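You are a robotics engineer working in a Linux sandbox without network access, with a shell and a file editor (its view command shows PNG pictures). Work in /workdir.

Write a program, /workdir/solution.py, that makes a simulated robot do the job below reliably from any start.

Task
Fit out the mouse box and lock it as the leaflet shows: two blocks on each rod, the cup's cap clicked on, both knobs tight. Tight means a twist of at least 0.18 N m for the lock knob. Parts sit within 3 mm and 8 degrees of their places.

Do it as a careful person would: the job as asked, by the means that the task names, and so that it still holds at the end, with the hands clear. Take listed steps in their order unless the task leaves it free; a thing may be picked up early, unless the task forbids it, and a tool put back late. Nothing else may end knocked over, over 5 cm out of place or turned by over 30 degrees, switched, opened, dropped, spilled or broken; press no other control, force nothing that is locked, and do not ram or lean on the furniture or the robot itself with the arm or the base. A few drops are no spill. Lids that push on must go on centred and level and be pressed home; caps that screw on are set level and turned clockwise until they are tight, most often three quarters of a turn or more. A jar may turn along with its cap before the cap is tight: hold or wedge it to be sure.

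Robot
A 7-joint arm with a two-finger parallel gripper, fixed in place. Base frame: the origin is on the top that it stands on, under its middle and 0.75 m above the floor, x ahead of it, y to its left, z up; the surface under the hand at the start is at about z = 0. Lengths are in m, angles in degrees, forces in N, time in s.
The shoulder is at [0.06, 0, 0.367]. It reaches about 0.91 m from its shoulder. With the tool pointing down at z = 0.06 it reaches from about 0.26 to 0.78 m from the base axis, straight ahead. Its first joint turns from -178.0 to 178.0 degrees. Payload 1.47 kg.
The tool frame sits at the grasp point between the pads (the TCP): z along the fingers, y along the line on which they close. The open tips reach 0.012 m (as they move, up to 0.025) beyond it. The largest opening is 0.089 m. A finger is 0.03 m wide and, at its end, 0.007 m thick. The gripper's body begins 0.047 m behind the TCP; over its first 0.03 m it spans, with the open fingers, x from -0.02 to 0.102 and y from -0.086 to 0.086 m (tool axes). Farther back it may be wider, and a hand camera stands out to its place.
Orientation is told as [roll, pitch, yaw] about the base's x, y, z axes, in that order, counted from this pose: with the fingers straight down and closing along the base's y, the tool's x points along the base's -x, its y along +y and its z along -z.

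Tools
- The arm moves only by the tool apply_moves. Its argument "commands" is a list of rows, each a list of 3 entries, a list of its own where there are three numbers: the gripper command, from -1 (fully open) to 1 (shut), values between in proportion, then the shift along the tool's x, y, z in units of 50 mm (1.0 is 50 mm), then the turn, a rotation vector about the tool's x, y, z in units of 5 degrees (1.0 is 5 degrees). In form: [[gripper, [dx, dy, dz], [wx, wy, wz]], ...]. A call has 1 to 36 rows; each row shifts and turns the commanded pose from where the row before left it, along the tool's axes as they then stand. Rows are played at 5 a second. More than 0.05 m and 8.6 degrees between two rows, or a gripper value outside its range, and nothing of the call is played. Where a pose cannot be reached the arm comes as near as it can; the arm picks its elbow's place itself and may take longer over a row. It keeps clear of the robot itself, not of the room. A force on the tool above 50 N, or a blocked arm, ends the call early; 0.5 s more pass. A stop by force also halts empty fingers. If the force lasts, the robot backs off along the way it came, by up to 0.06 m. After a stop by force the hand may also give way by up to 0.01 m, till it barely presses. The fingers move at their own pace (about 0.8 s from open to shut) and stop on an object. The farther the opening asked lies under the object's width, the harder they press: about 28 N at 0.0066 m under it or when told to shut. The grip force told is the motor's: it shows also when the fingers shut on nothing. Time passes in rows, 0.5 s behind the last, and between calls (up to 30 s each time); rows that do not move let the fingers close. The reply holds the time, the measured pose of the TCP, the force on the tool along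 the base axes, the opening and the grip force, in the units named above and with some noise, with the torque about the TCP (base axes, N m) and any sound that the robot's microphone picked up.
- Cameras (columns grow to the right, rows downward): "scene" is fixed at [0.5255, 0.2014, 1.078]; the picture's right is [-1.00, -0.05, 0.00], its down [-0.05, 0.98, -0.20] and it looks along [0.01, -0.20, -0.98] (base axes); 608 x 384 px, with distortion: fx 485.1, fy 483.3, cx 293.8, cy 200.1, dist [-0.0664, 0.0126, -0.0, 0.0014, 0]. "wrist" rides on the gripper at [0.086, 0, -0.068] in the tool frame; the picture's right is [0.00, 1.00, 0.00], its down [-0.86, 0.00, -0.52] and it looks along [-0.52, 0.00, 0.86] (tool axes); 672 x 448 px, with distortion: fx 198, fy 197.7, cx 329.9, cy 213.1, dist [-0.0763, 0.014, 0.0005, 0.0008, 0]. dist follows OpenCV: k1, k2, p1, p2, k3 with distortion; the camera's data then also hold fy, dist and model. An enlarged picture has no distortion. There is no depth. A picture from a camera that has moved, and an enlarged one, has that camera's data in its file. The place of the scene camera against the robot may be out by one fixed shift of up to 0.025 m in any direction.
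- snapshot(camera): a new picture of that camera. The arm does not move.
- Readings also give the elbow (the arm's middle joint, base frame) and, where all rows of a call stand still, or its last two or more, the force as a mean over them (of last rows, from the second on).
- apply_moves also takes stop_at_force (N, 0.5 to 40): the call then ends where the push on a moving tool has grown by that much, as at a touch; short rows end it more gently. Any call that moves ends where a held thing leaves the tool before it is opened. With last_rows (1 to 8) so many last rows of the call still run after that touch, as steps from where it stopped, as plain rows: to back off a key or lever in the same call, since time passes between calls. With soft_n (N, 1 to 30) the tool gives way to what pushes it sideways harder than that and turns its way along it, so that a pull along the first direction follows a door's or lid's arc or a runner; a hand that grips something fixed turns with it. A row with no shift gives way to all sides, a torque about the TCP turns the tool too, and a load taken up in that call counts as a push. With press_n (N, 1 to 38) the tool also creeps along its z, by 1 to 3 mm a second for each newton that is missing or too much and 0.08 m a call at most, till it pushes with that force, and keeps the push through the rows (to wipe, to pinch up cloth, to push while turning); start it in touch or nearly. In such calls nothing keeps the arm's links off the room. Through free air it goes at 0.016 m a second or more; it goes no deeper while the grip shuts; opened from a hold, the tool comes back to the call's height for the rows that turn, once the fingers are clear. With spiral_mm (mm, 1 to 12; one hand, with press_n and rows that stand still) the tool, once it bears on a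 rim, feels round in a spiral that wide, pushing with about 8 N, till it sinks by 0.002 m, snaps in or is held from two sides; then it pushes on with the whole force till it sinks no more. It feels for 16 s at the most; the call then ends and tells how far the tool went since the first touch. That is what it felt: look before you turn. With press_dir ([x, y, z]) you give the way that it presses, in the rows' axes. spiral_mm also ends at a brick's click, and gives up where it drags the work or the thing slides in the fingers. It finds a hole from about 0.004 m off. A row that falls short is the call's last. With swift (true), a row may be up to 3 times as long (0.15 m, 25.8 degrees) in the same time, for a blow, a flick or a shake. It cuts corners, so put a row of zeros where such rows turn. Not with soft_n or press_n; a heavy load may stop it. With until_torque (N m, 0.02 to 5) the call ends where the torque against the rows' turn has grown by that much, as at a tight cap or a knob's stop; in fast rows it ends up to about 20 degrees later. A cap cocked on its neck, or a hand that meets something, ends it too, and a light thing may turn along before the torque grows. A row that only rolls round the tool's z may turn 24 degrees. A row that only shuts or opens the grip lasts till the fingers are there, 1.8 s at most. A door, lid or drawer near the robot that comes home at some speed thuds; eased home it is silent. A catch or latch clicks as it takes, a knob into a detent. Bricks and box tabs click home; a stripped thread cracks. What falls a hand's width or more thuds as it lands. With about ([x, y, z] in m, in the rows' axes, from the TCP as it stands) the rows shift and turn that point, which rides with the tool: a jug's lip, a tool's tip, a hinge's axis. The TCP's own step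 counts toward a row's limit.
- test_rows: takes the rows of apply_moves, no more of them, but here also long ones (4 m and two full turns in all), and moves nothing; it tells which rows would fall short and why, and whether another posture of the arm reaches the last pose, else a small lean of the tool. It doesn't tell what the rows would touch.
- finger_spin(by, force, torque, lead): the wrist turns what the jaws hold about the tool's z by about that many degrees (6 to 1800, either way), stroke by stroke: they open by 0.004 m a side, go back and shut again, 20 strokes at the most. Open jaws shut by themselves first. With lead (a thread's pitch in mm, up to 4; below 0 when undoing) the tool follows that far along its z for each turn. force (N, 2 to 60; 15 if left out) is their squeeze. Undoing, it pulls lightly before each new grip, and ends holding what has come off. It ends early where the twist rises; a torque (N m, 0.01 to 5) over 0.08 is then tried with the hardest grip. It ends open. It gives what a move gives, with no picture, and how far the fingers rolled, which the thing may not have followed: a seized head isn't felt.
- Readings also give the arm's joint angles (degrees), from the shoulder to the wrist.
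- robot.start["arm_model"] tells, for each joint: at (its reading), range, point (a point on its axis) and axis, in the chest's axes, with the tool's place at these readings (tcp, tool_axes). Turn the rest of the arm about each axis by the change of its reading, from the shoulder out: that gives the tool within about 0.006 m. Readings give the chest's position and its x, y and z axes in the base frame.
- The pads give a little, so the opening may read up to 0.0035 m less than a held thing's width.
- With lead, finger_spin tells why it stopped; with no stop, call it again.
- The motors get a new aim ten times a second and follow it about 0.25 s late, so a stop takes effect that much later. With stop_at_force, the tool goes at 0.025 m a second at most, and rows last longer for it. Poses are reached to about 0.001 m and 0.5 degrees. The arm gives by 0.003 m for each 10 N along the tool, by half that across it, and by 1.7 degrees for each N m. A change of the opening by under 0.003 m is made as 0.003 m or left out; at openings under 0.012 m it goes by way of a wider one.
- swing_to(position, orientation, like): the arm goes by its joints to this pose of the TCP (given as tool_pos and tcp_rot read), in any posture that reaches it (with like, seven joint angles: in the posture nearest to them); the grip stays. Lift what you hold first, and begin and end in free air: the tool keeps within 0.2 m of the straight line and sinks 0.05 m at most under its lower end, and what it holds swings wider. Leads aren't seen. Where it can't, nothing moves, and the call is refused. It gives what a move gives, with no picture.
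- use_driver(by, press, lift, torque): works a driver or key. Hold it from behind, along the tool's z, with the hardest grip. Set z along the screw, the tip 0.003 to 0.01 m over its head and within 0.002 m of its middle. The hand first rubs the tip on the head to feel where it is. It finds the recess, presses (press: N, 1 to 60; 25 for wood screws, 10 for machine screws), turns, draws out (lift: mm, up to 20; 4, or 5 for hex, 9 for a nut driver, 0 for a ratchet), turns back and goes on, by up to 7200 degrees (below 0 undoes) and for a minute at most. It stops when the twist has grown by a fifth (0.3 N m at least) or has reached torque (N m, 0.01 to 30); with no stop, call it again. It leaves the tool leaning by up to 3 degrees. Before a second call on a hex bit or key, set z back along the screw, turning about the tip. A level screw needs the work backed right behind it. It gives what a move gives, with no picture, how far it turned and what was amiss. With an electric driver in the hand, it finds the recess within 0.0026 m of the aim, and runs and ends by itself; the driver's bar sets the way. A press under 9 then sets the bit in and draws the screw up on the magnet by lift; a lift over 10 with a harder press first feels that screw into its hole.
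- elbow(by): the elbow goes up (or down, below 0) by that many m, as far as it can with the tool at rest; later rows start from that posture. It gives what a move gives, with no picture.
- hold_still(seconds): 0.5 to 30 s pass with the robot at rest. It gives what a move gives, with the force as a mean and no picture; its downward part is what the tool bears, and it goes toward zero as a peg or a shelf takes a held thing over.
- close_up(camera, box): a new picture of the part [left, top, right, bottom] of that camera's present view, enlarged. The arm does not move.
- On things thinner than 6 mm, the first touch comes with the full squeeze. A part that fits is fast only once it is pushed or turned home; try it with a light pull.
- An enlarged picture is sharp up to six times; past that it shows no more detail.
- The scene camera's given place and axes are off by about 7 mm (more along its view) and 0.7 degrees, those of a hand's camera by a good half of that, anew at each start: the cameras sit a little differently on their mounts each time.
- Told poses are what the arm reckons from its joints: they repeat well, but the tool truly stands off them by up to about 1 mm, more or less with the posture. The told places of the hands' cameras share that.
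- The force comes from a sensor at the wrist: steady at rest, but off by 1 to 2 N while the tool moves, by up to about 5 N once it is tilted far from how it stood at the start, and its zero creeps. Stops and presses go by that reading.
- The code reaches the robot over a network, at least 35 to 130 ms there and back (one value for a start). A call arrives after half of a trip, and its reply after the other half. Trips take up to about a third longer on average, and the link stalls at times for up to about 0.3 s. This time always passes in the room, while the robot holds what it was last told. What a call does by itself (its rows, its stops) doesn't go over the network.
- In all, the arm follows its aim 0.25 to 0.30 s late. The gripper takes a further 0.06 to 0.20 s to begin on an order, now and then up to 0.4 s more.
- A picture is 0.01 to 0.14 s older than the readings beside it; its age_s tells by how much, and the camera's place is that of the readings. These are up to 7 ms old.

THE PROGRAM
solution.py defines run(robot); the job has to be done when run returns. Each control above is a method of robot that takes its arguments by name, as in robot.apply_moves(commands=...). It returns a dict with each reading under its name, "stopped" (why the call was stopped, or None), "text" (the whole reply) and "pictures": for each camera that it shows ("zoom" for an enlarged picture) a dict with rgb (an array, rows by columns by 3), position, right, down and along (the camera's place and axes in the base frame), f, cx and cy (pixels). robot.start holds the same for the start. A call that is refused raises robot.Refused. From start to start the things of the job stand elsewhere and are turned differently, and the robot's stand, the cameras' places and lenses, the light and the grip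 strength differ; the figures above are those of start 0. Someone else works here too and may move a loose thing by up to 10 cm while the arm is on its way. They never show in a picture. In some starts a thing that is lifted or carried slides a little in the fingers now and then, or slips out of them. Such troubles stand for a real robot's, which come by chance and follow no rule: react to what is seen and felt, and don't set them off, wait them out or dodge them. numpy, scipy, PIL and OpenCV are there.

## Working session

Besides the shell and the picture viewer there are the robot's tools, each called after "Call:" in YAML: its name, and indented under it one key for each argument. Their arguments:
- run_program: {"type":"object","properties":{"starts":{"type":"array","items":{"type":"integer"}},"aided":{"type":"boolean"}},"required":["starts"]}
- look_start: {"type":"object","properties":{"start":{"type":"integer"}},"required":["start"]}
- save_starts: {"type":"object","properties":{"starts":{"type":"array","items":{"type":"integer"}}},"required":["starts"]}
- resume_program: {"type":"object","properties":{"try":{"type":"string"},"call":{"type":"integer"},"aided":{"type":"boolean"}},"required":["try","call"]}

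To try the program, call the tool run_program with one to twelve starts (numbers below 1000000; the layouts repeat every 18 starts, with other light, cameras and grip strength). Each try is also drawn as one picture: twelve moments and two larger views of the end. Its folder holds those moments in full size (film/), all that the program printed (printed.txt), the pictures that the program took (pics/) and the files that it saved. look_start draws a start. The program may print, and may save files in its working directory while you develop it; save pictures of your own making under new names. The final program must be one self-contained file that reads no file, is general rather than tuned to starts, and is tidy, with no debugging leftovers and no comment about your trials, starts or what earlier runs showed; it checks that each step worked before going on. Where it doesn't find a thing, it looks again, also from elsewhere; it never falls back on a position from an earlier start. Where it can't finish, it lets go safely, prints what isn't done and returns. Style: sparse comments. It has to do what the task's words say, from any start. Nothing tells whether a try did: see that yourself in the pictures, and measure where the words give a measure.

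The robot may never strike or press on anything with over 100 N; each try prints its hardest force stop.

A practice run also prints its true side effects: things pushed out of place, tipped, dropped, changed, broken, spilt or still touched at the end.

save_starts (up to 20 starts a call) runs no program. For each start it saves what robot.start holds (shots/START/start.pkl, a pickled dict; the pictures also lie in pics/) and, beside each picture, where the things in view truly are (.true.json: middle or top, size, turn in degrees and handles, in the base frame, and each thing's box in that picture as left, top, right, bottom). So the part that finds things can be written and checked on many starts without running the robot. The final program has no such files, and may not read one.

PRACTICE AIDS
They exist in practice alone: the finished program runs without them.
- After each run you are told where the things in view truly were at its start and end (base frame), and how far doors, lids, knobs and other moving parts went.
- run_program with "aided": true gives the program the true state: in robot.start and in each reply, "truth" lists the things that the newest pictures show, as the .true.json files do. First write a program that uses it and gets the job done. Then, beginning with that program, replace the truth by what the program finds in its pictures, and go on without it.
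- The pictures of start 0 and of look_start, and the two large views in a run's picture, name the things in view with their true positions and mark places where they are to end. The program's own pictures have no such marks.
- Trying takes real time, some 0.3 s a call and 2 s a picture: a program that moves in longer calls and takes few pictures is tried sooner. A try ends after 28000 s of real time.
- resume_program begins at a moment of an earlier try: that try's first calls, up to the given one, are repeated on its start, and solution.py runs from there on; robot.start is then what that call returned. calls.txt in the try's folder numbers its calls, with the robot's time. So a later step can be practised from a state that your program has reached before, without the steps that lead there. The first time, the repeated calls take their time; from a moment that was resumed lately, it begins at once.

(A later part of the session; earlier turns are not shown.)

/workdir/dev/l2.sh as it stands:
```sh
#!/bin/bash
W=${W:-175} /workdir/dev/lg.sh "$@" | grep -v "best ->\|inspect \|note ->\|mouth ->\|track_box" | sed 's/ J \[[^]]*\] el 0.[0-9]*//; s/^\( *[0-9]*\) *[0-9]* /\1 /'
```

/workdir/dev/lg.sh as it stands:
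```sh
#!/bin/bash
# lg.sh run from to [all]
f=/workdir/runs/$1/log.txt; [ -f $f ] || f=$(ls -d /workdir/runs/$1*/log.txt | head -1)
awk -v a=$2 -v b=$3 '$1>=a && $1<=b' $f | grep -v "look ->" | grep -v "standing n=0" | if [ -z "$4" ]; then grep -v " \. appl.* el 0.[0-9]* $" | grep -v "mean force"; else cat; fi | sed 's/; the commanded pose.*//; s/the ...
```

View /workdir/dev/out/a.png

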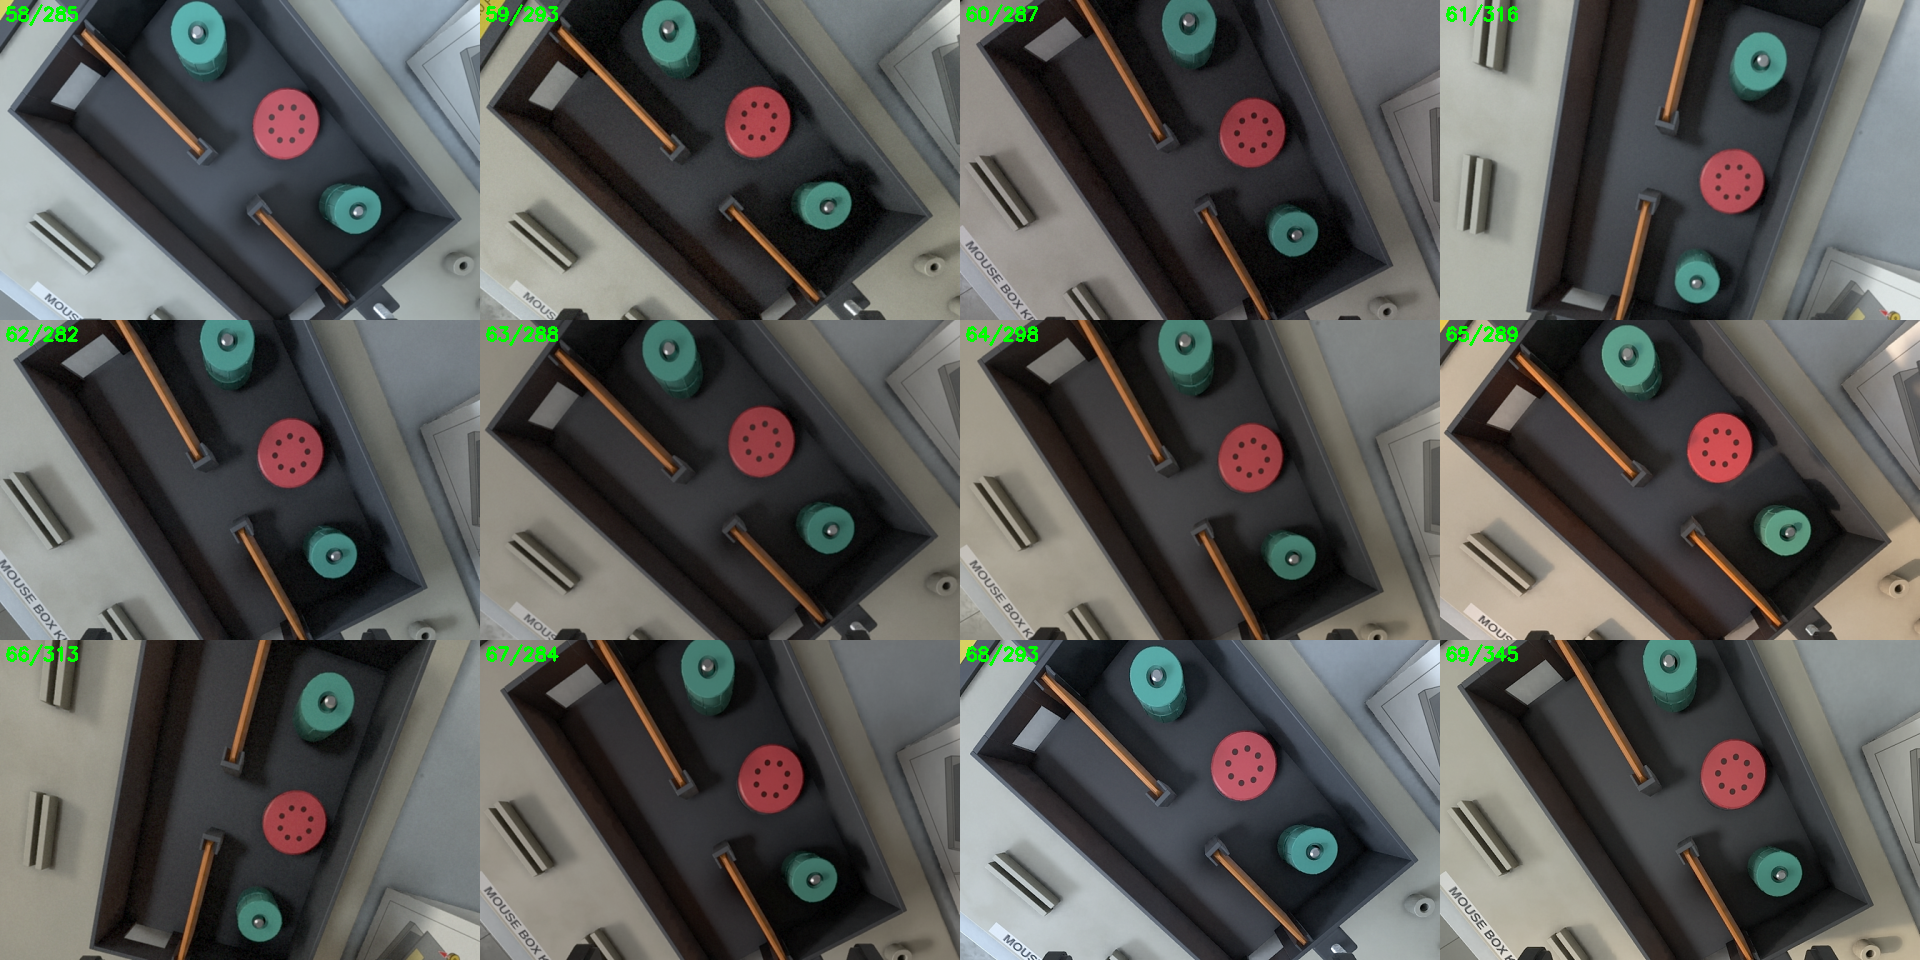

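Call:
run_program:
  starts: [70,71,72,73,74,75,76,77,78,79,80,81]

```text
start 70: the program ran to its end; ended at 875 s after 404 calls; force stops 0; side effects: none; picture: runs/035_start70/film.png
truly, at the start (base frame, m): baffle middle [0.433, 0.454, 0.03], turned -135.0 degrees; bait rod middle [0.417, 0.12, 0.029], turned -135.0 degrees; bait block middle [0.355, 0.194, 0.013], turned -83.0 degrees; bait block middle [0.3, 0.305, 0.013], turned -154.0 degrees; baffle middle [0.345, 0.366, 0.03], turned -135.0 degrees; bait rod middle [0.378, 0.081, 0.029], turned -135.0 degrees; bait block middle [0.345, 0.434, 0.013], turned -41.0 degrees; bait block middle [0.279, 0.195, 0.013], turned 43.0 degrees; lure cup middle [0.411, 0.496, 0.018], turned 51.0 degrees; box lid middle [0.65, 0.509, 0.017], turned -45.0 degrees; lock knob middle [0.301, 0.07, 0.014], turned 40.0 degrees; lock knob middle [0.205, 0.089, 0.012], turned 71.0 degrees; vented cap middle [0.24, 0.148, 0.01], turned 42.0 degrees
truly, at the end (base frame, m): box lid middle [0.494, 0.304, 0.093], turned -135.0 degrees; lock knob middle [0.58, 0.389, 0.093], turned -15.0 degrees; lock knob middle [0.41, 0.219, 0.093], turned 122.0 degrees; mouse box middle [0.495, 0.304, 0.051], turned -135.0 degrees; mouse box kit board middle [0.463, 0.336, 0.01], turned -135.0 degrees; leaflet middle [0.491, -0.032, 0.133], turned -135.0 degrees; blue cold water paddle middle [0.776, 0.14, 0.2], turned to -0.0 degrees (shut 0.0, open 20.0); old toothbrush middle [0.191, -0.064, 0.008], turned -131.0 degrees; red hot water paddle middle [0.851, 0.21, 0.2], turned to -0.0 degrees (shut 0.0, open 20.0)
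truly, parts that move: blue cold water paddle turns from 0 (shut) to 20 (open) degrees: -0 at the start, -0 to -0 on the way, -0 at the end; red hot water paddle turns from 0 (shut) to 20 (open) degrees: -0 at the start, -0 to -0 on the way, -0 at the end
[350] no knob is in sight
[404] The box is fitted out and locked.
calls 404 pics 78 cpu 45 rss 340

start 71: the program ran to its end; ended at 989 s after 479 calls; force stops 0; side effects: none; picture: runs/035_start71/film.png
truly, at the start (base frame, m): baffle middle [0.627, 0.015, 0.03], turned 180.0 degrees; bait rod middle [0.38, -0.21, 0.029], turned 180.0 degrees; bait block middle [0.379, -0.041, 0.013], turned -91.0 degrees; bait block middle [0.323, -0.117, 0.013], turned -73.0 degrees; baffle middle [0.503, 0.015, 0.03], turned 180.0 degrees; bait rod middle [0.325, -0.21, 0.029], turned 180.0 degrees; bait block middle [0.332, 0.058, 0.013], turned -158.0 degrees; bait block middle [0.533, 0.062, 0.013], turned -97.0 degrees; lure cup middle [0.38, 0.005, 0.018], turned 180.0 degrees; box lid middle [0.82, -0.1, 0.017], turned -90.0 degrees; lock knob middle [0.228, -0.154, 0.014], turned -78.0 degrees; lock knob middle [0.204, -0.082, 0.012], turned 87.0 degrees; vented cap middle [0.271, -0.041, 0.01], turned -92.0 degrees; leaflet middle [0.325, -0.37, 0.133], turned 180.0 degrees; mouse box middle [0.565, -0.135, 0.051], turned 180.0 degrees; old toothbrush middle [0.09, -0.18, 0.008], turned -176.0 degrees
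truly, at the end (base frame, m): box lid middle [0.564, -0.136, 0.093], turned -180.0 degrees; lock knob middle [0.685, -0.135, 0.093], turned -121.0 degrees; lock knob middle [0.445, -0.135, 0.093], turned 82.0 degrees; mouse box middle [0.565, -0.135, 0.051], turned -180.0 degrees; mouse box kit board middle [0.565, -0.09, 0.01], turned 180.0 degrees; leaflet middle [0.325, -0.37, 0.133], turned 180.0 degrees; blue cold water paddle middle [0.648, -0.45, 0.2], turned to -0.0 degrees (shut 0.0, open 20.0); old toothbrush middle [0.09, -0.18, 0.008], turned -176.0 degrees; red hot water paddle middle [0.75, -0.454, 0.2], turned to -0.0 degrees (shut 0.0, open 20.0)
truly, parts that move: spray bottle trigger turns from 0 (shut) to 20 (open) degrees: -0 at the start, -0 to -0 on the way, -0 at the end; blue cold water paddle turns from 0 (shut) to 20 (open) degrees: -0 at the start, -0 to -0 on the way, -0 at the end; red hot water paddle turns from 0 (shut) to 20 (open) degrees: -0 at the start, -0 to -0 on the way, -0 at the end
[297] the cap is not where it was put
[386] no knob is in sight
[427] the knob is not where it was put
[479] The box is fitted out and locked.
calls 479 pics 95 cpu 60 rss 344

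start 72: the program ran to its end; ended at 863 s after 388 calls; force stops 0; side effects: none; picture: runs/035_start72/film.png
truly, at the start (base frame, m): baffle middle [0.627, 0.015, 0.03], turned 180.0 degrees; bait rod middle [0.38, -0.21, 0.029], turned 180.0 degrees; bait block middle [0.383, -0.065, 0.013], turned -35.0 degrees; bait block middle [0.706, -0.02, 0.013], turned -45.0 degrees; baffle middle [0.503, 0.015, 0.03], turned 180.0 degrees; bait rod middle [0.325, -0.21, 0.029], turned 180.0 degrees; bait block middle [0.418, 0.026, 0.013], turned 166.0 degrees; bait block middle [0.311, -0.127, 0.013], turned 98.0 degrees; lure cup middle [0.574, 0.067, 0.018], turned 99.0 degrees; box lid middle [0.844, -0.048, 0.017], turned 80.0 degrees; lock knob middle [0.216, -0.174, 0.014], turned -108.0 degrees; lock knob middle [0.216, -0.103, 0.014], turned 19.0 degrees; vented cap middle [0.279, -0.052, 0.01], turned -100.0 degrees; mouse box middle [0.565, -0.135, 0.051], turned 180.0 degrees; mouse box kit board middle [0.565, -0.09, 0.01], turned 180.0 degrees; leaflet middle [0.325, -0.37, 0.133], turned 180.0 degrees
truly, at the end (base frame, m): box lid middle [0.566, -0.136, 0.093], turned -180.0 degrees; lock knob middle [0.685, -0.136, 0.093], turned -64.0 degrees; lock knob middle [0.445, -0.135, 0.093], turned 15.0 degrees; mouse box middle [0.565, -0.136, 0.051], turned 180.0 degrees; mouse box kit board middle [0.565, -0.09, 0.01], turned 180.0 degrees; leaflet middle [0.325, -0.37, 0.133], turned 180.0 degrees; blue cold water paddle middle [0.648, -0.45, 0.2], turned to -0.0 degrees (shut 0.0, open 20.0); old toothbrush middle [0.09, -0.18, 0.008], turned -176.0 degrees; red hot water paddle middle [0.75, -0.454, 0.2], turned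 to -0.0 degrees (shut 0.0, open 20.0)
truly, parts that move: blue cold water paddle turns from 0 (shut) to 20 (open) degrees: -0 at the start, -0 to -0 on the way, -0 at the end; red hot water paddle turns from 0 (shut) to 20 (open) degrees: -0 at the start, -0 to -0 on the way, -0 at the end
[388] The box is fitted out and locked.
calls 388 pics 74 cpu 45 rss 342

start 73: the program ran to its end; ended at 839 s after 387 calls; force stops 0; side effects: none; picture: runs/035_start73/film.png
truly, at the start (base frame, m): baffle middle [0.433, 0.454, 0.03], turned -135.0 degrees; bait rod middle [0.417, 0.12, 0.029], turned -135.0 degrees; bait block middle [0.359, 0.17, 0.013], turned -153.0 degrees; bait block middle [0.283, 0.269, 0.013], turned 38.0 degrees; baffle middle [0.345, 0.366, 0.03], turned -135.0 degrees; bait rod middle [0.378, 0.081, 0.029], turned -135.0 degrees; bait block middle [0.327, 0.122, 0.013], turned -135.0 degrees; bait block middle [0.3, 0.214, 0.013], turned 172.0 degrees; lure cup middle [0.238, 0.324, 0.018], turned -14.0 degrees; box lid middle [0.651, 0.509, 0.017], turned -45.0 degrees; lock knob middle [0.283, 0.078, 0.014], turned -135.0 degrees; lock knob middle [0.222, 0.089, 0.014], turned -77.0 degrees; vented cap middle [0.212, 0.219, 0.01], turned -135.0 degrees
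truly, at the end (base frame, m): box lid middle [0.495, 0.305, 0.093], turned -135.0 degrees; lock knob middle [0.58, 0.389, 0.093], turned 159.0 degrees; lock knob middle [0.41, 0.219, 0.093], turned -106.0 degrees; mouse box middle [0.495, 0.304, 0.051], turned -135.0 degrees; mouse box kit board middle [0.463, 0.336, 0.01], turned -135.0 degrees; leaflet middle [0.491, -0.032, 0.133], turned -135.0 degrees; blue cold water paddle middle [0.776, 0.14, 0.2], turned to -0.0 degrees (shut 0.0, open 20.0); old toothbrush middle [0.191, -0.064, 0.008], turned -131.0 degrees; red hot water paddle middle [0.852, 0.21, 0.2], turned to -0.0 degrees (shut 0.0, open 20.0)
truly, parts that move: blue cold water paddle turns from 0 (shut) to 20 (open) degrees: -0 at the start, -0 to -0 on the way, -0 at the end; red hot water paddle turns from 0 (shut) to 20 (open) degrees: -0 at the start, -0 to -0 on the way, -0 at the end; spray bottle trigger turns from 0 (shut) to 20 (open) degrees: -0 at the start, -0 to -0 on the way, -0 at the end
[387] The box is fitted out and locked.
calls 387 pics 74 cpu 43 rss 343

start 74: the program ran to its end; ended at 851 s after 381 calls; force stops 0; side effects: none; picture: runs/035_start74/film.png
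truly, at the start (base frame, m): baffle middle [0.397, 0.419, 0.03], turned -135.0 degrees; bait rod middle [0.382, 0.085, 0.029], turned -135.0 degrees; bait block middle [0.326, 0.134, 0.013], turned 113.0 degrees; bait block middle [0.247, 0.141, 0.013], turned 81.0 degrees; baffle middle [0.31, 0.331, 0.03], turned -135.0 degrees; bait rod middle [0.343, 0.046, 0.029], turned -135.0 degrees; bait block middle [0.307, 0.074, 0.013], turned -157.0 degrees; bait block middle [0.273, 0.246, 0.013], turned 70.0 degrees; lure cup middle [0.304, 0.397, 0.018], turned -175.0 degrees; box lid middle [0.674, 0.463, 0.017], turned -48.0 degrees; lock knob middle [0.241, 0.021, 0.014], turned -92.0 degrees; lock knob middle [0.206, 0.062, 0.014], turned -3.0 degrees; vented cap middle [0.177, 0.184, 0.01], turned -135.0 degrees; mouse box middle [0.46, 0.269, 0.051], turned -135.0 degrees; leaflet middle [0.456, -0.067, 0.133], turned -135.0 degrees; mouse box kit board middle [0.428, 0.301, 0.01], turned -135.0 degrees
truly, at the end (base frame, m): box lid middle [0.46, 0.269, 0.093], turned -135.0 degrees; lock knob middle [0.545, 0.354, 0.093], turned -117.0 degrees; lock knob middle [0.375, 0.184, 0.093], turned -22.0 degrees; mouse box middle [0.46, 0.269, 0.051], turned -135.0 degrees; mouse box kit board middle [0.428, 0.301, 0.01], turned -135.0 degrees; leaflet middle [0.456, -0.067, 0.133], turned -135.0 degrees; blue cold water paddle middle [0.741, 0.105, 0.2], turned to -0.0 degrees (shut 0.0, open 20.0); old toothbrush middle [0.156, -0.099, 0.008], turned -131.0 degrees; red hot water paddle middle [0.816, 0.175, 0.2], turned to -0.0 degrees (shut 0.0, open 20.0)
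truly, parts that move: blue cold water paddle turns from 0 (shut) to 20 (open) degrees: -0 at the start, -0 to -0 on the way, -0 at the end; red hot water paddle turns from 0 (shut) to 20 (open) degrees: -0 at the start, -0 to -0 on the way, -0 at the end
[381] The box is fitted out and locked.
calls 381 pics 74 cpu 40 rss 337

start 75: the program ran to its end; ended at 925 s after 439 calls; force stops 0; side effects: none; picture: runs/035_start75/film.png
truly, at the start (base frame, m): baffle middle [0.433, 0.454, 0.03], turned -135.0 degrees; bait rod middle [0.417, 0.12, 0.029], turned -135.0 degrees; bait block middle [0.267, 0.27, 0.013], turned -78.0 degrees; bait block middle [0.329, 0.234, 0.013], turned 51.0 degrees; baffle middle [0.345, 0.366, 0.03], turned -135.0 degrees; bait rod middle [0.378, 0.081, 0.029], turned -135.0 degrees; bait block middle [0.347, 0.158, 0.013], turned -73.0 degrees; bait block middle [0.233, 0.314, 0.013], turned -62.0 degrees; lure cup middle [0.272, 0.361, 0.018], turned -27.0 degrees; box lid middle [0.65, 0.509, 0.017], turned -45.0 degrees; lock knob middle [0.304, 0.052, 0.014], turned -17.0 degrees; lock knob middle [0.253, 0.14, 0.014], turned 91.0 degrees; vented cap middle [0.212, 0.219, 0.01], turned -135.0 degrees
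truly, at the end (base frame, m): box lid middle [0.495, 0.303, 0.093], turned -135.0 degrees; lock knob middle [0.41, 0.219, 0.093], turned -75.0 degrees; lock knob middle [0.58, 0.389, 0.093], turned 15.0 degrees; mouse box middle [0.495, 0.304, 0.051], turned -135.0 degrees; mouse box kit board middle [0.463, 0.336, 0.01], turned -135.0 degrees; leaflet middle [0.491, -0.032, 0.133], turned -135.0 degrees; blue cold water paddle middle [0.776, 0.14, 0.2], turned to -0.0 degrees (shut 0.0, open 20.0); old toothbrush middle [0.191, -0.064, 0.008], turned -131.0 degrees; red hot water paddle middle [0.851, 0.21, 0.2], turned to -0.0 degrees (shut 0.0, open 20.0)
truly, parts that move: blue cold water paddle turns from 0 (shut) to 20 (open) degrees: -0 at the start, -0 to -0 on the way, -0 at the end; red hot water paddle turns from 0 (shut) to 20 (open) degrees: -0 at the start, -0 to -0 on the way, -0 at the end
[114] the rod was not between the fingers
[200] the block slipped out
[439] The box is fitted out and locked.
calls 439 pics 86 cpu 60 rss 345

start 76: the program ran to its end; ended at 855 s after 385 calls; force stops 0; side effects: none; picture: runs/035_start76/film.png
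truly, at the start (base frame, m): baffle middle [0.433, 0.454, 0.03], turned -135.0 degrees; bait rod middle [0.417, 0.12, 0.029], turned -135.0 degrees; bait block middle [0.316, 0.193, 0.013], turned -140.0 degrees; bait block middle [0.414, 0.497, 0.013], turned -159.0 degrees; baffle middle [0.345, 0.366, 0.03], turned -135.0 degrees; bait rod middle [0.378, 0.081, 0.029], turned -135.0 degrees; bait block middle [0.35, 0.152, 0.013], turned 137.0 degrees; bait block middle [0.368, 0.438, 0.013], turned 107.0 degrees; lure cup middle [0.25, 0.313, 0.018], turned -135.0 degrees; box lid middle [0.65, 0.509, 0.017], turned -45.0 degrees; lock knob middle [0.286, 0.045, 0.014], turned 78.0 degrees; lock knob middle [0.239, 0.122, 0.014], turned -135.0 degrees; vented cap middle [0.212, 0.219, 0.01], turned -135.0 degrees; mouse box kit board middle [0.463, 0.336, 0.01], turned -135.0 degrees; mouse box middle [0.495, 0.304, 0.051], turned -135.0 degrees
truly, at the end (base frame, m): box lid middle [0.494, 0.305, 0.093], turned -135.0 degrees; lock knob middle [0.58, 0.389, 0.093], turned 18.0 degrees; lock knob middle [0.41, 0.219, 0.093], turned -170.0 degrees; mouse box middle [0.495, 0.304, 0.051], turned -135.0 degrees; mouse box kit board middle [0.463, 0.336, 0.01], turned -135.0 degrees; leaflet middle [0.491, -0.032, 0.133], turned -135.0 degrees; blue cold water paddle middle [0.776, 0.14, 0.2], turned to -0.0 degrees (shut 0.0, open 20.0); old toothbrush middle [0.191, -0.064, 0.008], turned -131.0 degrees; red hot water paddle middle [0.851, 0.21, 0.2], turned to -0.0 degrees (shut 0.0, open 20.0)
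truly, parts that move: blue cold water paddle turns from 0 (shut) to 20 (open) degrees: -0 at the start, -0 to -0 on the way, -0 at the end; red hot water paddle turns from 0 (shut) to 20 (open) degrees: -0 at the start, -0 to -0 on the way, -0 at the end
[385] The box is fitted out and locked.
calls 385 pics 74 cpu 44 rss 351

start 77: the program ran to its end; ended at 853 s after 391 calls; force stops 0; side effects: none; picture: runs/035_start77/film.png
truly, at the start (base frame, m): baffle middle [0.433, 0.454, 0.03], turned -135.0 degrees; bait rod middle [0.417, 0.12, 0.029], turned -135.0 degrees; bait block middle [0.378, 0.186, 0.013], turned -9.0 degrees; bait block middle [0.234, 0.296, 0.013], turned 177.0 degrees; baffle middle [0.345, 0.366, 0.03], turned -135.0 degrees; bait rod middle [0.378, 0.081, 0.029], turned -135.0 degrees; bait block middle [0.327, 0.122, 0.013], turned -135.0 degrees; bait block middle [0.298, 0.17, 0.013], turned -77.0 degrees; lure cup middle [0.269, 0.254, 0.018], turned -115.0 degrees; box lid middle [0.678, 0.477, 0.017], turned -44.0 degrees; lock knob middle [0.269, 0.038, 0.014], turned -95.0 degrees; lock knob middle [0.239, 0.122, 0.014], turned -135.0 degrees; vented cap middle [0.222, 0.191, 0.01], turned -58.0 degrees; leaflet middle [0.491, -0.032, 0.133], turned -135.0 degrees; blue cold water paddle middle [0.776, 0.14, 0.2], turned to -0.0 degrees (shut 0.0, open 20.0); grey and yellow cloth middle [0.704, -0.105, 0.011], its own corners [[0.694, 0.0, 0.003], [0.664, 0.039, 0.006], [0.762, -0.015, 0.003], [0.663, -0.019, 0.008]], 32% lying open
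truly, at the end (base frame, m): box lid middle [0.495, 0.305, 0.093], turned -135.0 degrees; lock knob middle [0.41, 0.219, 0.093], turned -109.0 degrees; lock knob middle [0.58, 0.389, 0.093], turned 125.0 degrees; mouse box middle [0.495, 0.304, 0.051], turned -135.0 degrees; mouse box kit board middle [0.463, 0.336, 0.01], turned -135.0 degrees; leaflet middle [0.491, -0.032, 0.133], turned -135.0 degrees; blue cold water paddle middle [0.776, 0.14, 0.2], turned to -0.0 degrees (shut 0.0, open 20.0); old toothbrush middle [0.191, -0.064, 0.008], turned -131.0 degrees; red hot water paddle middle [0.851, 0.21, 0.2], turned to -0.0 degrees (shut 0.0, open 20.0)
truly, parts that move: blue cold water paddle turns from 0 (shut) to 20 (open) degrees: -0 at the start, -0 to -0 on the way, -0 at the end; spray bottle trigger turns from 0 (shut) to 20 (open) degrees: -0 at the start, -0 to -0 on the way, -0 at the end; red hot water paddle turns from 0 (shut) to 20 (open) degrees: -0 at the start, -0 to -0 on the way, -0 at the end
[391] The box is fitted out and locked.
calls 391 pics 74 cpu 41 rss 342

start 78: the program ran to its end; ended at 851 s after 387 calls; force stops 0; side effects: none; picture: runs/035_start78/film.png
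truly, at the start (base frame, m): baffle middle [0.627, 0.015, 0.03], turned 180.0 degrees; bait rod middle [0.38, -0.21, 0.029], turned 180.0 degrees; bait block middle [0.38, -0.145, 0.013], turned 180.0 degrees; bait block middle [0.703, 0.024, 0.013], turned 13.0 degrees; baffle middle [0.503, 0.015, 0.03], turned 180.0 degrees; bait rod middle [0.325, -0.21, 0.029], turned 180.0 degrees; bait block middle [0.333, 0.069, 0.013], turned 19.0 degrees; bait block middle [0.318, -0.083, 0.013], turned 180.0 degrees; lure cup middle [0.544, 0.063, 0.018], turned 37.0 degrees; box lid middle [0.82, -0.1, 0.017], turned -90.0 degrees; lock knob middle [0.266, -0.169, 0.014], turned 124.0 degrees; lock knob middle [0.255, -0.083, 0.014], turned 180.0 degrees; vented cap middle [0.305, 0.005, 0.01], turned 180.0 degrees
truly, at the end (base frame, m): box lid middle [0.565, -0.136, 0.093], turned 180.0 degrees; lock knob middle [0.685, -0.136, 0.093], turned 93.0 degrees; lock knob middle [0.445, -0.135, 0.093], turned 156.0 degrees; mouse box middle [0.565, -0.136, 0.051], turned 180.0 degrees; mouse box kit board middle [0.565, -0.09, 0.01], turned 180.0 degrees; leaflet middle [0.325, -0.37, 0.133], turned 180.0 degrees; blue cold water paddle middle [0.648, -0.45, 0.2], turned to -0.0 degrees (shut 0.0, open 20.0); old toothbrush middle [0.09, -0.18, 0.008], turned -176.0 degrees; red hot water paddle middle [0.75, -0.454, 0.2], turned to -0.0 degrees (shut 0.0, open 20.0)
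truly, parts that move: blue cold water paddle turns from 0 (shut) to 20 (open) degrees: -0 at the start, -0 to -0 on the way, -0 at the end; red hot water paddle turns from 0 (shut) to 20 (open) degrees: -0 at the start, -0 to -0 on the way, -0 at the end
[387] The box is fitted out and locked.
calls 387 pics 74 cpu 38 rss 349

start 79: the program ran to its end; ended at 899 s after 425 calls; force stops 0; side effects: none; picture: runs/035_start79/film.png
truly, at the start (base frame, m): baffle middle [0.627, 0.015, 0.03], turned 180.0 degrees; bait rod middle [0.38, -0.21, 0.029], turned 180.0 degrees; bait block middle [0.396, -0.083, 0.013], turned 129.0 degrees; bait block middle [0.478, -0.019, 0.013], turned 79.0 degrees; baffle middle [0.503, 0.015, 0.03], turned 180.0 degrees; bait rod middle [0.325, -0.21, 0.029], turned 180.0 degrees; bait block middle [0.318, -0.145, 0.013], turned 180.0 degrees; bait block middle [0.355, 0.028, 0.013], turned -128.0 degrees; lure cup middle [0.517, 0.056, 0.018], turned -52.0 degrees; box lid middle [0.82, -0.1, 0.017], turned -90.0 degrees; lock knob middle [0.25, -0.132, 0.014], turned -168.0 degrees; lock knob middle [0.255, -0.083, 0.014], turned 180.0 degrees; vented cap middle [0.295, -0.027, 0.01], turned -86.0 degrees; mouse box kit board middle [0.565, -0.09, 0.01], turned 180.0 degrees; mouse box middle [0.565, -0.135, 0.051], turned 180.0 degrees
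truly, at the end (base frame, m): box lid middle [0.566, -0.136, 0.093], turned 180.0 degrees; lock knob middle [0.685, -0.135, 0.093], turned 126.0 degrees; lock knob middle [0.445, -0.135, 0.093], turned -132.0 degrees; mouse box middle [0.565, -0.135, 0.051], turned 180.0 degrees; mouse box kit board middle [0.565, -0.09, 0.01], turned 180.0 degrees; leaflet middle [0.325, -0.37, 0.133], turned 180.0 degrees; blue cold water paddle middle [0.648, -0.45, 0.2], turned to -0.0 degrees (shut 0.0, open 20.0); old toothbrush middle [0.09, -0.18, 0.008], turned -176.0 degrees; red hot water paddle middle [0.75, -0.454, 0.2], turned to -0.0 degrees (shut 0.0, open 20.0)
truly, parts that move: blue cold water paddle turns from 0 (shut) to 20 (open) degrees: -0 at the start, -0 to -0 on the way, -0 at the end; red hot water paddle turns from 0 (shut) to 20 (open) degrees: -0 at the start, -0 to -0 on the way, -0 at the end
[81] no baffle is in sight
[373] the knob slipped out
[425] The box is fitted out and locked.
calls 425 pics 82 cpu 52 rss 339

start 80: the program ran to its end; ended at 871 s after 389 calls; force stops 0; side effects: none; picture: runs/035_start80/film.png
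truly, at the start (base frame, m): baffle middle [0.433, 0.454, 0.03], turned -135.0 degrees; bait rod middle [0.417, 0.12, 0.029], turned -135.0 degrees; bait block middle [0.208, 0.286, 0.013], turned 117.0 degrees; bait block middle [0.349, 0.186, 0.013], turned -21.0 degrees; baffle middle [0.345, 0.366, 0.03], turned -135.0 degrees; bait rod middle [0.378, 0.081, 0.029], turned -135.0 degrees; bait block middle [0.327, 0.122, 0.013], turned -135.0 degrees; bait block middle [0.269, 0.204, 0.013], turned -17.0 degrees; lure cup middle [0.26, 0.311, 0.018], turned -29.0 degrees; box lid middle [0.65, 0.509, 0.017], turned -45.0 degrees; lock knob middle [0.308, 0.069, 0.014], turned -102.0 degrees; lock knob middle [0.26, 0.109, 0.014], turned 122.0 degrees; vented cap middle [0.212, 0.219, 0.01], turned -135.0 degrees
truly, at the end (base frame, m): box lid middle [0.495, 0.304, 0.093], turned -135.0 degrees; lock knob middle [0.58, 0.389, 0.093], turned -153.0 degrees; lock knob middle [0.41, 0.219, 0.093], turned 92.0 degrees; mouse box middle [0.495, 0.304, 0.051], turned -135.0 degrees; mouse box kit board middle [0.463, 0.336, 0.01], turned -135.0 degrees; leaflet middle [0.491, -0.032, 0.133], turned -135.0 degrees; blue cold water paddle middle [0.776, 0.14, 0.2], turned to -0.0 degrees (shut 0.0, open 20.0); old toothbrush middle [0.191, -0.064, 0.008], turned -131.0 degrees; red hot water paddle middle [0.851, 0.21, 0.2], turned to -0.0 degrees (shut 0.0, open 20.0)
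truly, parts that move: blue cold water paddle turns from 0 (shut) to 20 (open) degrees: -0 at the start, -0 to -0 on the way, -0 at the end; red hot water paddle turns from 0 (shut) to 20 (open) degrees: -0 at the start, -0 to -0 on the way, -0 at the end; spray bottle trigger turns from 0 (shut) to 20 (open) degrees: -0 at the start, -0 to -0 on the way, -0 at the end
[389] The box is fitted out and locked.
calls 389 pics 74 cpu 46 rss 346

start 81: the program ran to its end; ended at 833 s after 387 calls; force stops 0; side effects: none; picture: runs/035_start81/film.png
truly, at the start (base frame, m): baffle middle [0.433, 0.454, 0.03], turned -135.0 degrees; bait rod middle [0.417, 0.12, 0.029], turned -135.0 degrees; bait block middle [0.387, 0.159, 0.013], turned -127.0 degrees; bait block middle [0.223, 0.31, 0.013], turned 39.0 degrees; baffle middle [0.345, 0.366, 0.03], turned -135.0 degrees; bait rod middle [0.378, 0.081, 0.029], turned -135.0 degrees; bait block middle [0.322, 0.132, 0.013], turned -168.0 degrees; bait block middle [0.284, 0.166, 0.013], turned -135.0 degrees; lure cup middle [0.284, 0.245, 0.018], turned 138.0 degrees; box lid middle [0.662, 0.546, 0.017], turned -50.0 degrees; lock knob middle [0.281, 0.042, 0.014], turned -37.0 degrees; lock knob middle [0.239, 0.122, 0.014], turned -135.0 degrees; vented cap middle [0.212, 0.219, 0.01], turned -135.0 degrees; mouse box middle [0.495, 0.304, 0.051], turned -135.0 degrees; mouse box kit board middle [0.463, 0.336, 0.01], turned -135.0 degrees
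truly, at the end (base frame, m): box lid middle [0.495, 0.305, 0.093], turned -135.0 degrees; lock knob middle [0.58, 0.389, 0.093], turned -107.0 degrees; lock knob middle [0.41, 0.219, 0.093], turned -168.0 degrees; mouse box middle [0.495, 0.304, 0.051], turned -135.0 degrees; mouse box kit board middle [0.463, 0.336, 0.01], turned -135.0 degrees; leaflet middle [0.491, -0.032, 0.133], turned -135.0 degrees; blue cold water paddle middle [0.776, 0.14, 0.2], turned to -0.0 degrees (shut 0.0, open 20.0); old toothbrush middle [0.191, -0.064, 0.008], turned -131.0 degrees; red hot water paddle middle [0.851, 0.21, 0.2], turned to -0.0 degrees (shut 0.0, open 20.0)
truly, parts that move: blue cold water paddle turns from 0 (shut) to 20 (open) degrees: -0 at the start, -0 to -0 on the way, -0 at the end; red hot water paddle turns from 0 (shut) to 20 (open) degrees: -0 at the start, -0 to -0 on the way, -0 at the end; spray bottle trigger turns from 0 (shut) to 20 (open) degrees: -0 at the start, -0 to -0 on the way, -0 at the end
[387] The box is fitted out and locked.
calls 387 pics 74 cpu 40 rss 346
```

```bash
cd /workdir; dev/l2.sh 035_start71 272 345 | cut -c1-190
```

```text
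274    . apply 11 {'stop_at_force': 7} [  0.9 -28.6  80.6] F [-0.1, -0.1, 0.2] gap 39.6 ["stopped in row 10: F
275    . apply 6 {'stop_at_force': 7} [  0.4 -28.6  79.7] F [0.0, -0.6, 1.0] gap 39.6 ["stopped in row 5: F
275   set_down -> True off [-0.4  0.   5.1]
277   confirm cap [ -0.4 -34.1  60.1] tilt 0.1 
279    refit -> 0.52 cap [  0.  -31.6  58.4] tilt 0.0 
279  click_on cap [  0.  -31.6  58.4] tilt 0.0 
285   . apply 13 {'stop_at_force': 30} [  1.6 -32.2  84.9] F [-0.9, 0.5, 3.5] gap 0.0 ['heard: snap', "stopped in row 13: F
287   . apply 11 {'stop_at_force': 3} [  0.8 -32.2  85.1] F [-0.4, 0.2, 0.6] gap 0.0 ["stopped in row 8: F
289   press -> None proud 0.6
289   confirm cap [  0.  -31.6  55.8] tilt 0.0 
291    refit -> 0.98 cap [  0.2 -36.   55.9] tilt 0.0 
294    refit -> 0.93 cap [  0.7 -36.2  56.4] tilt 0.0 
297    refit -> 0.97 cap [  0.5 -36.5  56.4] tilt 0.0 
297  PRINT the cap is not where it was put
297  hunt ('cap', array([  0.5, -36.5,  56.4]))
309  hunt -> cap [  0.5 -36.   56.6] tilt 1.4 
309  click_on cap [  0.5 -36.   56.6] tilt 1.4 
315   . apply 13 {'stop_at_force': 30} [  1.6 -35.9  85. ] F [-1.2, 0.6, 3.4] gap 0.0 ["stopped in row 13: F
317   . apply 11 {'stop_at_force': 3} [  0.6 -36.1  85. ] F [0.4, 0.1, 0.5] gap 0.0 ["stopped in row 9: F
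319   press -> None proud 0.4
319   confirm cap [  0.5 -36.   55.7] tilt 1.4 
321    refit -> 0.94 cap [  0.8 -36.4  56.3] tilt 1.4 
321  check_inside 
324   refit -> 0.70 baffle [-65.2  12.6  56.2] tilt 0.2 
324   refit -> 0.47 baffle [66.3 11.9 56. ] tilt 0.1 
324   refit -> 0.56 block [ 66.7 -29.6  67.8] tilt 0.0 
324   refit -> 0.51 block [-65.6 -31.6  67.5] tilt 0.0 
324   refit -> 0.73 cap [  0.9 -36.2  57. ] tilt 1.4 
324  fetch lid [255.3  33.3   7. ] tilt 0.0 
325   reachable -> cost 1.9 to [ 0.4  0.2 83.2] w 70 in hand [-5.   0.  29.2] lean 25 open 82/82
327   refit -> 0.95 lid [256.2  32.2   7.6] tilt 0.0 
328   reachable -> cost 1.9 to [ 0.4  0.2 83.2] w 70 in hand [-5.   0.  29.2] lean 25 open 82/82
334   look_in_hand -> True 0.91 hand [-5.3 -1.2 28.9] axis [ 24.    0.2 -52. ] lid [255.8  33.3   7.8] tilt 0.2 
335  deliver lid
337   . elbow 0 {'by': 0.06658107420952275} [ -1.    6.6 148.9] F [0.4, 0.8, -2.1] gap 70.0 
338   look_in_hand -> True 0.94 hand [-5.4 -0.5 28.4] axis [ 24.   0. -52.] lid [ -0.6  -0.3 120.7] tilt 0.3 
338   set_down [ -0.    7.2 111.3]
342    . apply 14 {'stop_at_force': 7} [  1.    6.3 111.5] F [-0.3, 1.3, 1.3] gap 70.0 ["stopped in row 14: F
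342   set_down -> True off [ 1.  -0.9  0.2]
344   confirm lid [ 1.5 -0.7 83.4] tilt 0.1 
```

```bash
cd /workdir && dev/l2.sh 035_start71 412 440 | cut -c1-190; echo; dev/l2.sh 035_start75 104 120 | cut -c1-190; echo; grep -n "baffle\|verify" runs/035_start79/log.txt | head -30 | cut -c1-200
```

```text
415    . apply 13 {'stop_at_force': 7} [-112.6   18.3  124.9] F [-1.2, 0.8, -0.8] gap 27.7 ["stopped in row 8: F
416    . apply 10 {'stop_at_force': 7} [-112.5   18.4  124.9] F [-1.0, 0.9, -0.9] gap 27.7 ["stopped in row 3: F
417   set_down -> True off [1.2 5.  7.6]
419   confirm knob [-119.3    4.9  101.8] tilt 1.6 
421    refit -> 0.19 knob [-119.4    5.6   99.1] tilt 0.0 
424    refit -> 0.15 knob [-116.9    1.7   99.6] tilt 0.0 
427    refit -> 0.12 knob [-120.     2.2   99.6] tilt 0.0 
427  PRINT the knob is not where it was put
427  hunt ('knob', array([-120. ,    2.2,   99.6]))
439  hunt -> knob [-114.8   14.    96.8] tilt 24.8 
439  fetch knob [-114.8   14.    96.8] tilt 24.8 
440   reachable -> cost 0.4 to [-119.6    0.2   93.6] w 28 in hand [ 0.   0.  22.7] lean 15 open 40/40

105   refit -> 0.73 rod [-183.2  -76.5   28.9] tilt 0.1 
106   reachable -> cost 0.0 to [ 65.4 -31.4  54.9] w 6 in hand [ 0.   0.  30.7] lean 0 open 18/18
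112   look_in_hand -> False 0.07 hand [ 0.1 -0.2 30.3] axis [ -0.   -0.1 -57.3] rod [-183.2  -76.5   28.9] tilt 0.1 
114  PRINT the rod was not between the fingers
114  hunt ('rod', array([-183.2,  -76.5,   28.9]))

47: 43    7   best -> baffle standing n=0 
48: 43    7   best -> baffle standing n=0 
49: 43    8   best -> baffle standing n=13770 0.87 [ 61. 150.  29.] t0; 0.69 [ 49. 150.  29.] t0; 0.64 [ 76. 150.  29.] t0
50: 43    8   best -> baffle standing n=0 
51: 43    8   best -> baffle standing n=0 
52: 43    8   best -> baffle standing n=11520 0.79 [-62. 151.  29.] t0; 0.64 [-76. 150.  29.] t0; 0.42 [-43. 151.  29.] t0
53: 43    8   best -> baffle standing n=0 
54: 43    8   best -> baffle standing n=0 
57: 46    8   refit -> 0.54 baffle [ 61.5 150.7  29. ] tilt 0.0 
58: 46    8   verify -> True
59: 46    8   note -> baffle [ 61.5 150.7  29. ] tilt 0.0 
62: 49    8   refit -> 0.43 baffle [-62.5 150.4  29. ] tilt 0.0 
63: 49    8   verify -> False
106: 52   13   verify -> True
120: 55   15   verify -> True
126: 58   15   verify -> True
128: 58   16  fetch baffle [ 61.5 150.7  29. ] tilt 0.0 
132: 61   16   refit -> 0.66 baffle [ 61.1 150.5  29.3] tilt 0.0 
140: 68   16   look_in_hand -> True 0.74 hand [ 0.8  0.2 30.6] axis [  0.1  -0.6 -57.3] baffle [ 61.3 150.5  29.2] tilt 0.7 
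142: 69   16  deliver baffle
145: 71   17   look_in_hand -> True 0.84 hand [ 1.7 -0.1 29.3] axis [  0.2  -0.6 -57.3] baffle [ 66.1  11.5 128.7] tilt 0.3 
156: 77   17   confirm baffle [65.1 12.  56.4] tilt 0.5 
161: 81   17    refit -> 0.88 baffle [65.  11.8 55.1] tilt 0.2 
162: 81   17  PRINT no baffle is in sight
163: 81   17  hunt ('baffle', array([-62.5, 150.4,  29. ]))
166: 84   18   best -> baffle standing n=18660 0.91 [-62. 150.  29.] t0; 0.67 [-48. 150.  30.] t0; 0.64 [-76. 150.  30.] t0; 0.38 [-93. 150.  30.] t0
167: 84   19   best -> baffle fallen n=66000 0.60 [-70. 150.  49.] t68; 0.44 [-58. 150.  49.] t74; 0.42 [-59. 150.  44.] t74; 0.34 [-56. 150.  45.] t75; 0.24 [-71. 150.  38.] t67
168: 84   19   inspect ('baffle', array([-61.9, 149.8,  15. ]), 0.045)
175: 93   20    best -> baffle standing n=36720 0.74 [-62. 150.  30.] t0; 0.46 [-74. 150.  30.] t0; 0.45 [-50. 150.  30.] t0; 0.30 [-36. 150.  30.] t0
176: 93   22    best -> baffle fallen n=72000 0.66 [-61. 150.  30.] t1; 0.55 [-61. 149.  29.] t2; 0.35 [-50. 149.  30.] t2; 0.32 [-51. 149.  31.] t2; 0.18 [-63. 151.  51.] t70
```

```bash
cd /workdir && grep -n "survey_box" runs/035_start71/log.txt | cut -c1-200; W=200 dev/lg.sh 035_start71 240 279 | sed 's/ J \[[^]]*\] el 0.[0-9]*//' | cut -c1-170; echo ...;  W=200 dev/lg.sh 035_start71 398 419 | grep -v "best ->" | sed 's/ J \[[^]]*\] el 0.[0-9]*//' | cut -c1-170
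```

```text
4:  4    1  survey_box [ 0.6 -0.1  0. ]
18: 17    4  survey_box -> True base [ 565.  -135.     0.6] yaw 0.49 tilt [ 0.  -0.5  0. ] mount [0.3 1.3 1. ] [-0.2  0.1 -0.3]
240   30   refit -> 0.97 cup [-184.1  142.2   17.7] tilt 0.0 
241   31   reachable -> cost 0.3 to [ -0.4 -36.2  44. ] w 34 in hand [ 0.   0.  24.8] lean 0 open 46/46
247   31   look_in_hand -> True 0.94 hand [ 0.6 -0.5 25.1] axis [ -0.1   0.2 -57.3] cup [-184.   142.9   17.6] tilt 0.2 
248   31  deliver cup
250   31   look_in_hand -> True 0.86 hand [ 0.1 -0.  24.7] axis [  0.    0.2 -57.3] cup [ -1.2 -36.2  73.4] tilt 0.2 
250   31   track_box -> [-0.4  0.8 -0.3] 0.10 q 0.85
250   31   mouth -> [0. 0. 0.]
250   31   set_down [ -0.3 -34.1  68.5]
254   31    . apply 12 {'stop_at_force': 7} [ -0.2 -34.7  69.3] F [0.5, -0.3, 0.7] gap 34.0 ["stopped in row 12: F
254   31   set_down -> True off [ 0.  -0.6  0.8]
256   31   confirm cup [ -0.3 -34.8  44.5] tilt 0.1 
257   31    track_box -> [-0.3  0.6  0.1] 0.06 q 0.93
257   31    refit -> 0.99 cup [ -0.4 -34.9  44.2] tilt 0.0 
257   32  fetch cap [-292.3   96.9   10. ] tilt 0.0 
258   32   reachable -> cost 2.2 to [ -0.3 -34.4  55.6] w 40 in hand [ 8.  0. 20.] lean 10 open 52/52
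260   33   refit -> 0.94 cap [-292.9   97.7    9.6] tilt 0.0 
261   33   reachable -> cost 2.4 to [ -0.3 -34.4  55.6] w 40 in hand [10.  0. 20.] lean 10 open 52/52
267   33   look_in_hand -> True 0.98 hand [ 8.4 -0.7 19.5] axis [-10.3   0.6 -56.4] cap [-293.9   97.7   10.7] tilt 0.6 
268   33  deliver cap
270   35   look_in_hand -> True 0.85 hand [ 8.7  0.6 18.3] axis [ -9.5   0.6 -56.5] cap [ -1.3 -35.1  86. ] tilt 0.7 
270   35   track_box -> [-0.4  1.3 -0.5] 0.26 q 0.76
270   35   mouth -> [ 0.1 -0.4  0. ]
270   35   set_down [  0.8 -28.7  74.5]
274   35    . apply 11 {'stop_at_force': 7} [  0.9 -28.6  80.6] F [-0.1, -0.1, 0.2] gap 39.6 ["stopped in row 10: F
275   35    . apply 6 {'stop_at_force': 7} [  0.4 -28.6  79.7] F [0.0, -0.6, 1.0] gap 39.6 ["stopped in row 5: F
275   35   set_down -> True off [-0.4  0.   5.1]
277   35   confirm cap [ -0.4 -34.1  60.1] tilt 0.1 
279   35    track_box -> [-0.2  1.  -0.3] 0.13 q 0.93
279   35    refit -> 0.52 cap [  0.  -31.6  58.4] tilt 0.0 
279   35  click_on cap [  0.  -31.6  58.4] tilt 0.0 
...
399   47    . elbow 0 {'by': 0.03059629472322012} [-341.1   14.8  119.7] F [-0.1, -0.5, 0.0] gap 88.8 
400   50   inspect -> 0.78 knob [-360.3   56.4   11. ] tilt 43.1 
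400   50   note -> knob [-360.3   56.4   11. ] tilt 43.1 
400   50  hunt -> knob [-360.3   56.4   11. ] tilt 43.1 
400   51  fetch knob [-360.3   56.4   11. ] tilt 43.1 
401   51   reachable -> cost 5.3 to [-119.6    0.2   93.6] w 28 in hand [10.   0.  19.8] lean 17 open 40/40
408   52   look_in_hand -> True 0.44 hand [10.8 -0.8 19.6] axis [-49.4   0.8 -29. ] knob [-360.4   57.2   11.2] tilt 42.8 
409   52  deliver knob
411   53   look_in_hand -> True 0.78 hand [ 5.3 -0.7 25.6] axis [-49.2   0.9 -29.4] knob [-121.1   -7.2  128.6] tilt 0.9 
411   53   mouth -> [-0.7  0.2  0. ]
411   53   set_down [-113.2   18.2  111.3]
415   53    . apply 13 {'stop_at_force': 7} [-112.6   18.3  124.9] F [-1.2, 0.8, -0.8] gap 27.7 ["stopped in row 8: F
416   53    . apply 10 {'stop_at_force': 7} [-112.5   18.4  124.9] F [-1.0, 0.9, -0.9] gap 27.7 ["stopped in row 3: F
417   53   set_down -> True off [1.2 5.  7.6]
419   53   confirm knob [-119.3    4.9  101.8] tilt 1.6 
```

```bash
cd /workdir && export OMP_NUM_THREADS=1 OPENBLAS_NUM_THREADS=1 && python dev/rv.py 035_start71 267 270 279 408 411 421; grep -n "^41[1-9] " runs/035_start71/log.txt | sed 's/ J \[[^]]*\] el 0.[0-9]*//' | cut -c1-150
```

```text
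655:411   52   look -> pic 411 f 492
656:411   53   look_in_hand -> True 0.78 hand [ 5.3 -0.7 25.6] axis [-49.2   0.9 -29.4] knob [-121.1   -7.2  128.6] tilt 0.9 
657:411   53   mouth -> [-0.7  0.2  0. ]
658:411   53   set_down [-113.2   18.2  111.3]
659:412   53    . apply 1  [-113.6   18.1  140.1] F [-0.6, 0.3, -1.9] gap 27.7 
660:413   53    . apply 1  [-113.3   18.1  139. ] F [-0.5, 0.4, -1.6] gap 27.7 
661:414   53    . apply 1  [-113.5   18.1  139. ] F [-0.6, 0.4, -1.7] gap 27.7 
662:415   53    . apply 13 {'stop_at_force': 7} [-112.6   18.3  124.9] F [-1.2, 0.8, -0.8] gap 27.7 ["stopped in row 8: the force on the tool changed 
663:416   53    . apply 10 {'stop_at_force': 7} [-112.5   18.4  124.9] F [-1.0, 0.9, -0.9] gap 27.7 ["stopped in row 3: the force on the tool changed 
664:417   53    . apply 3 {'press_n': 10, 'spiral_mm': 4} [-112.    23.2  119. ] F [-1.0, 0.7, -0.3] gap 27.7 ['mean force: [-1.04, 0.88, 5.5]', 'the 
665:417   53   set_down -> True off [1.2 5.  7.6]
666:418   53   . apply 1  [-112.    23.2  118.9] F [-0.6, 0.7, -1.7] gap 40.3 ['mean force: [-0.69, 0.65, -1.43]']
667:419   53   . apply 4  [-112.8   23.   174.2] F [-0.5, 0.7, -1.9] gap 40.3 
668:419   53   confirm knob [-119.3    4.9  101.8] tilt 1.6 
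```

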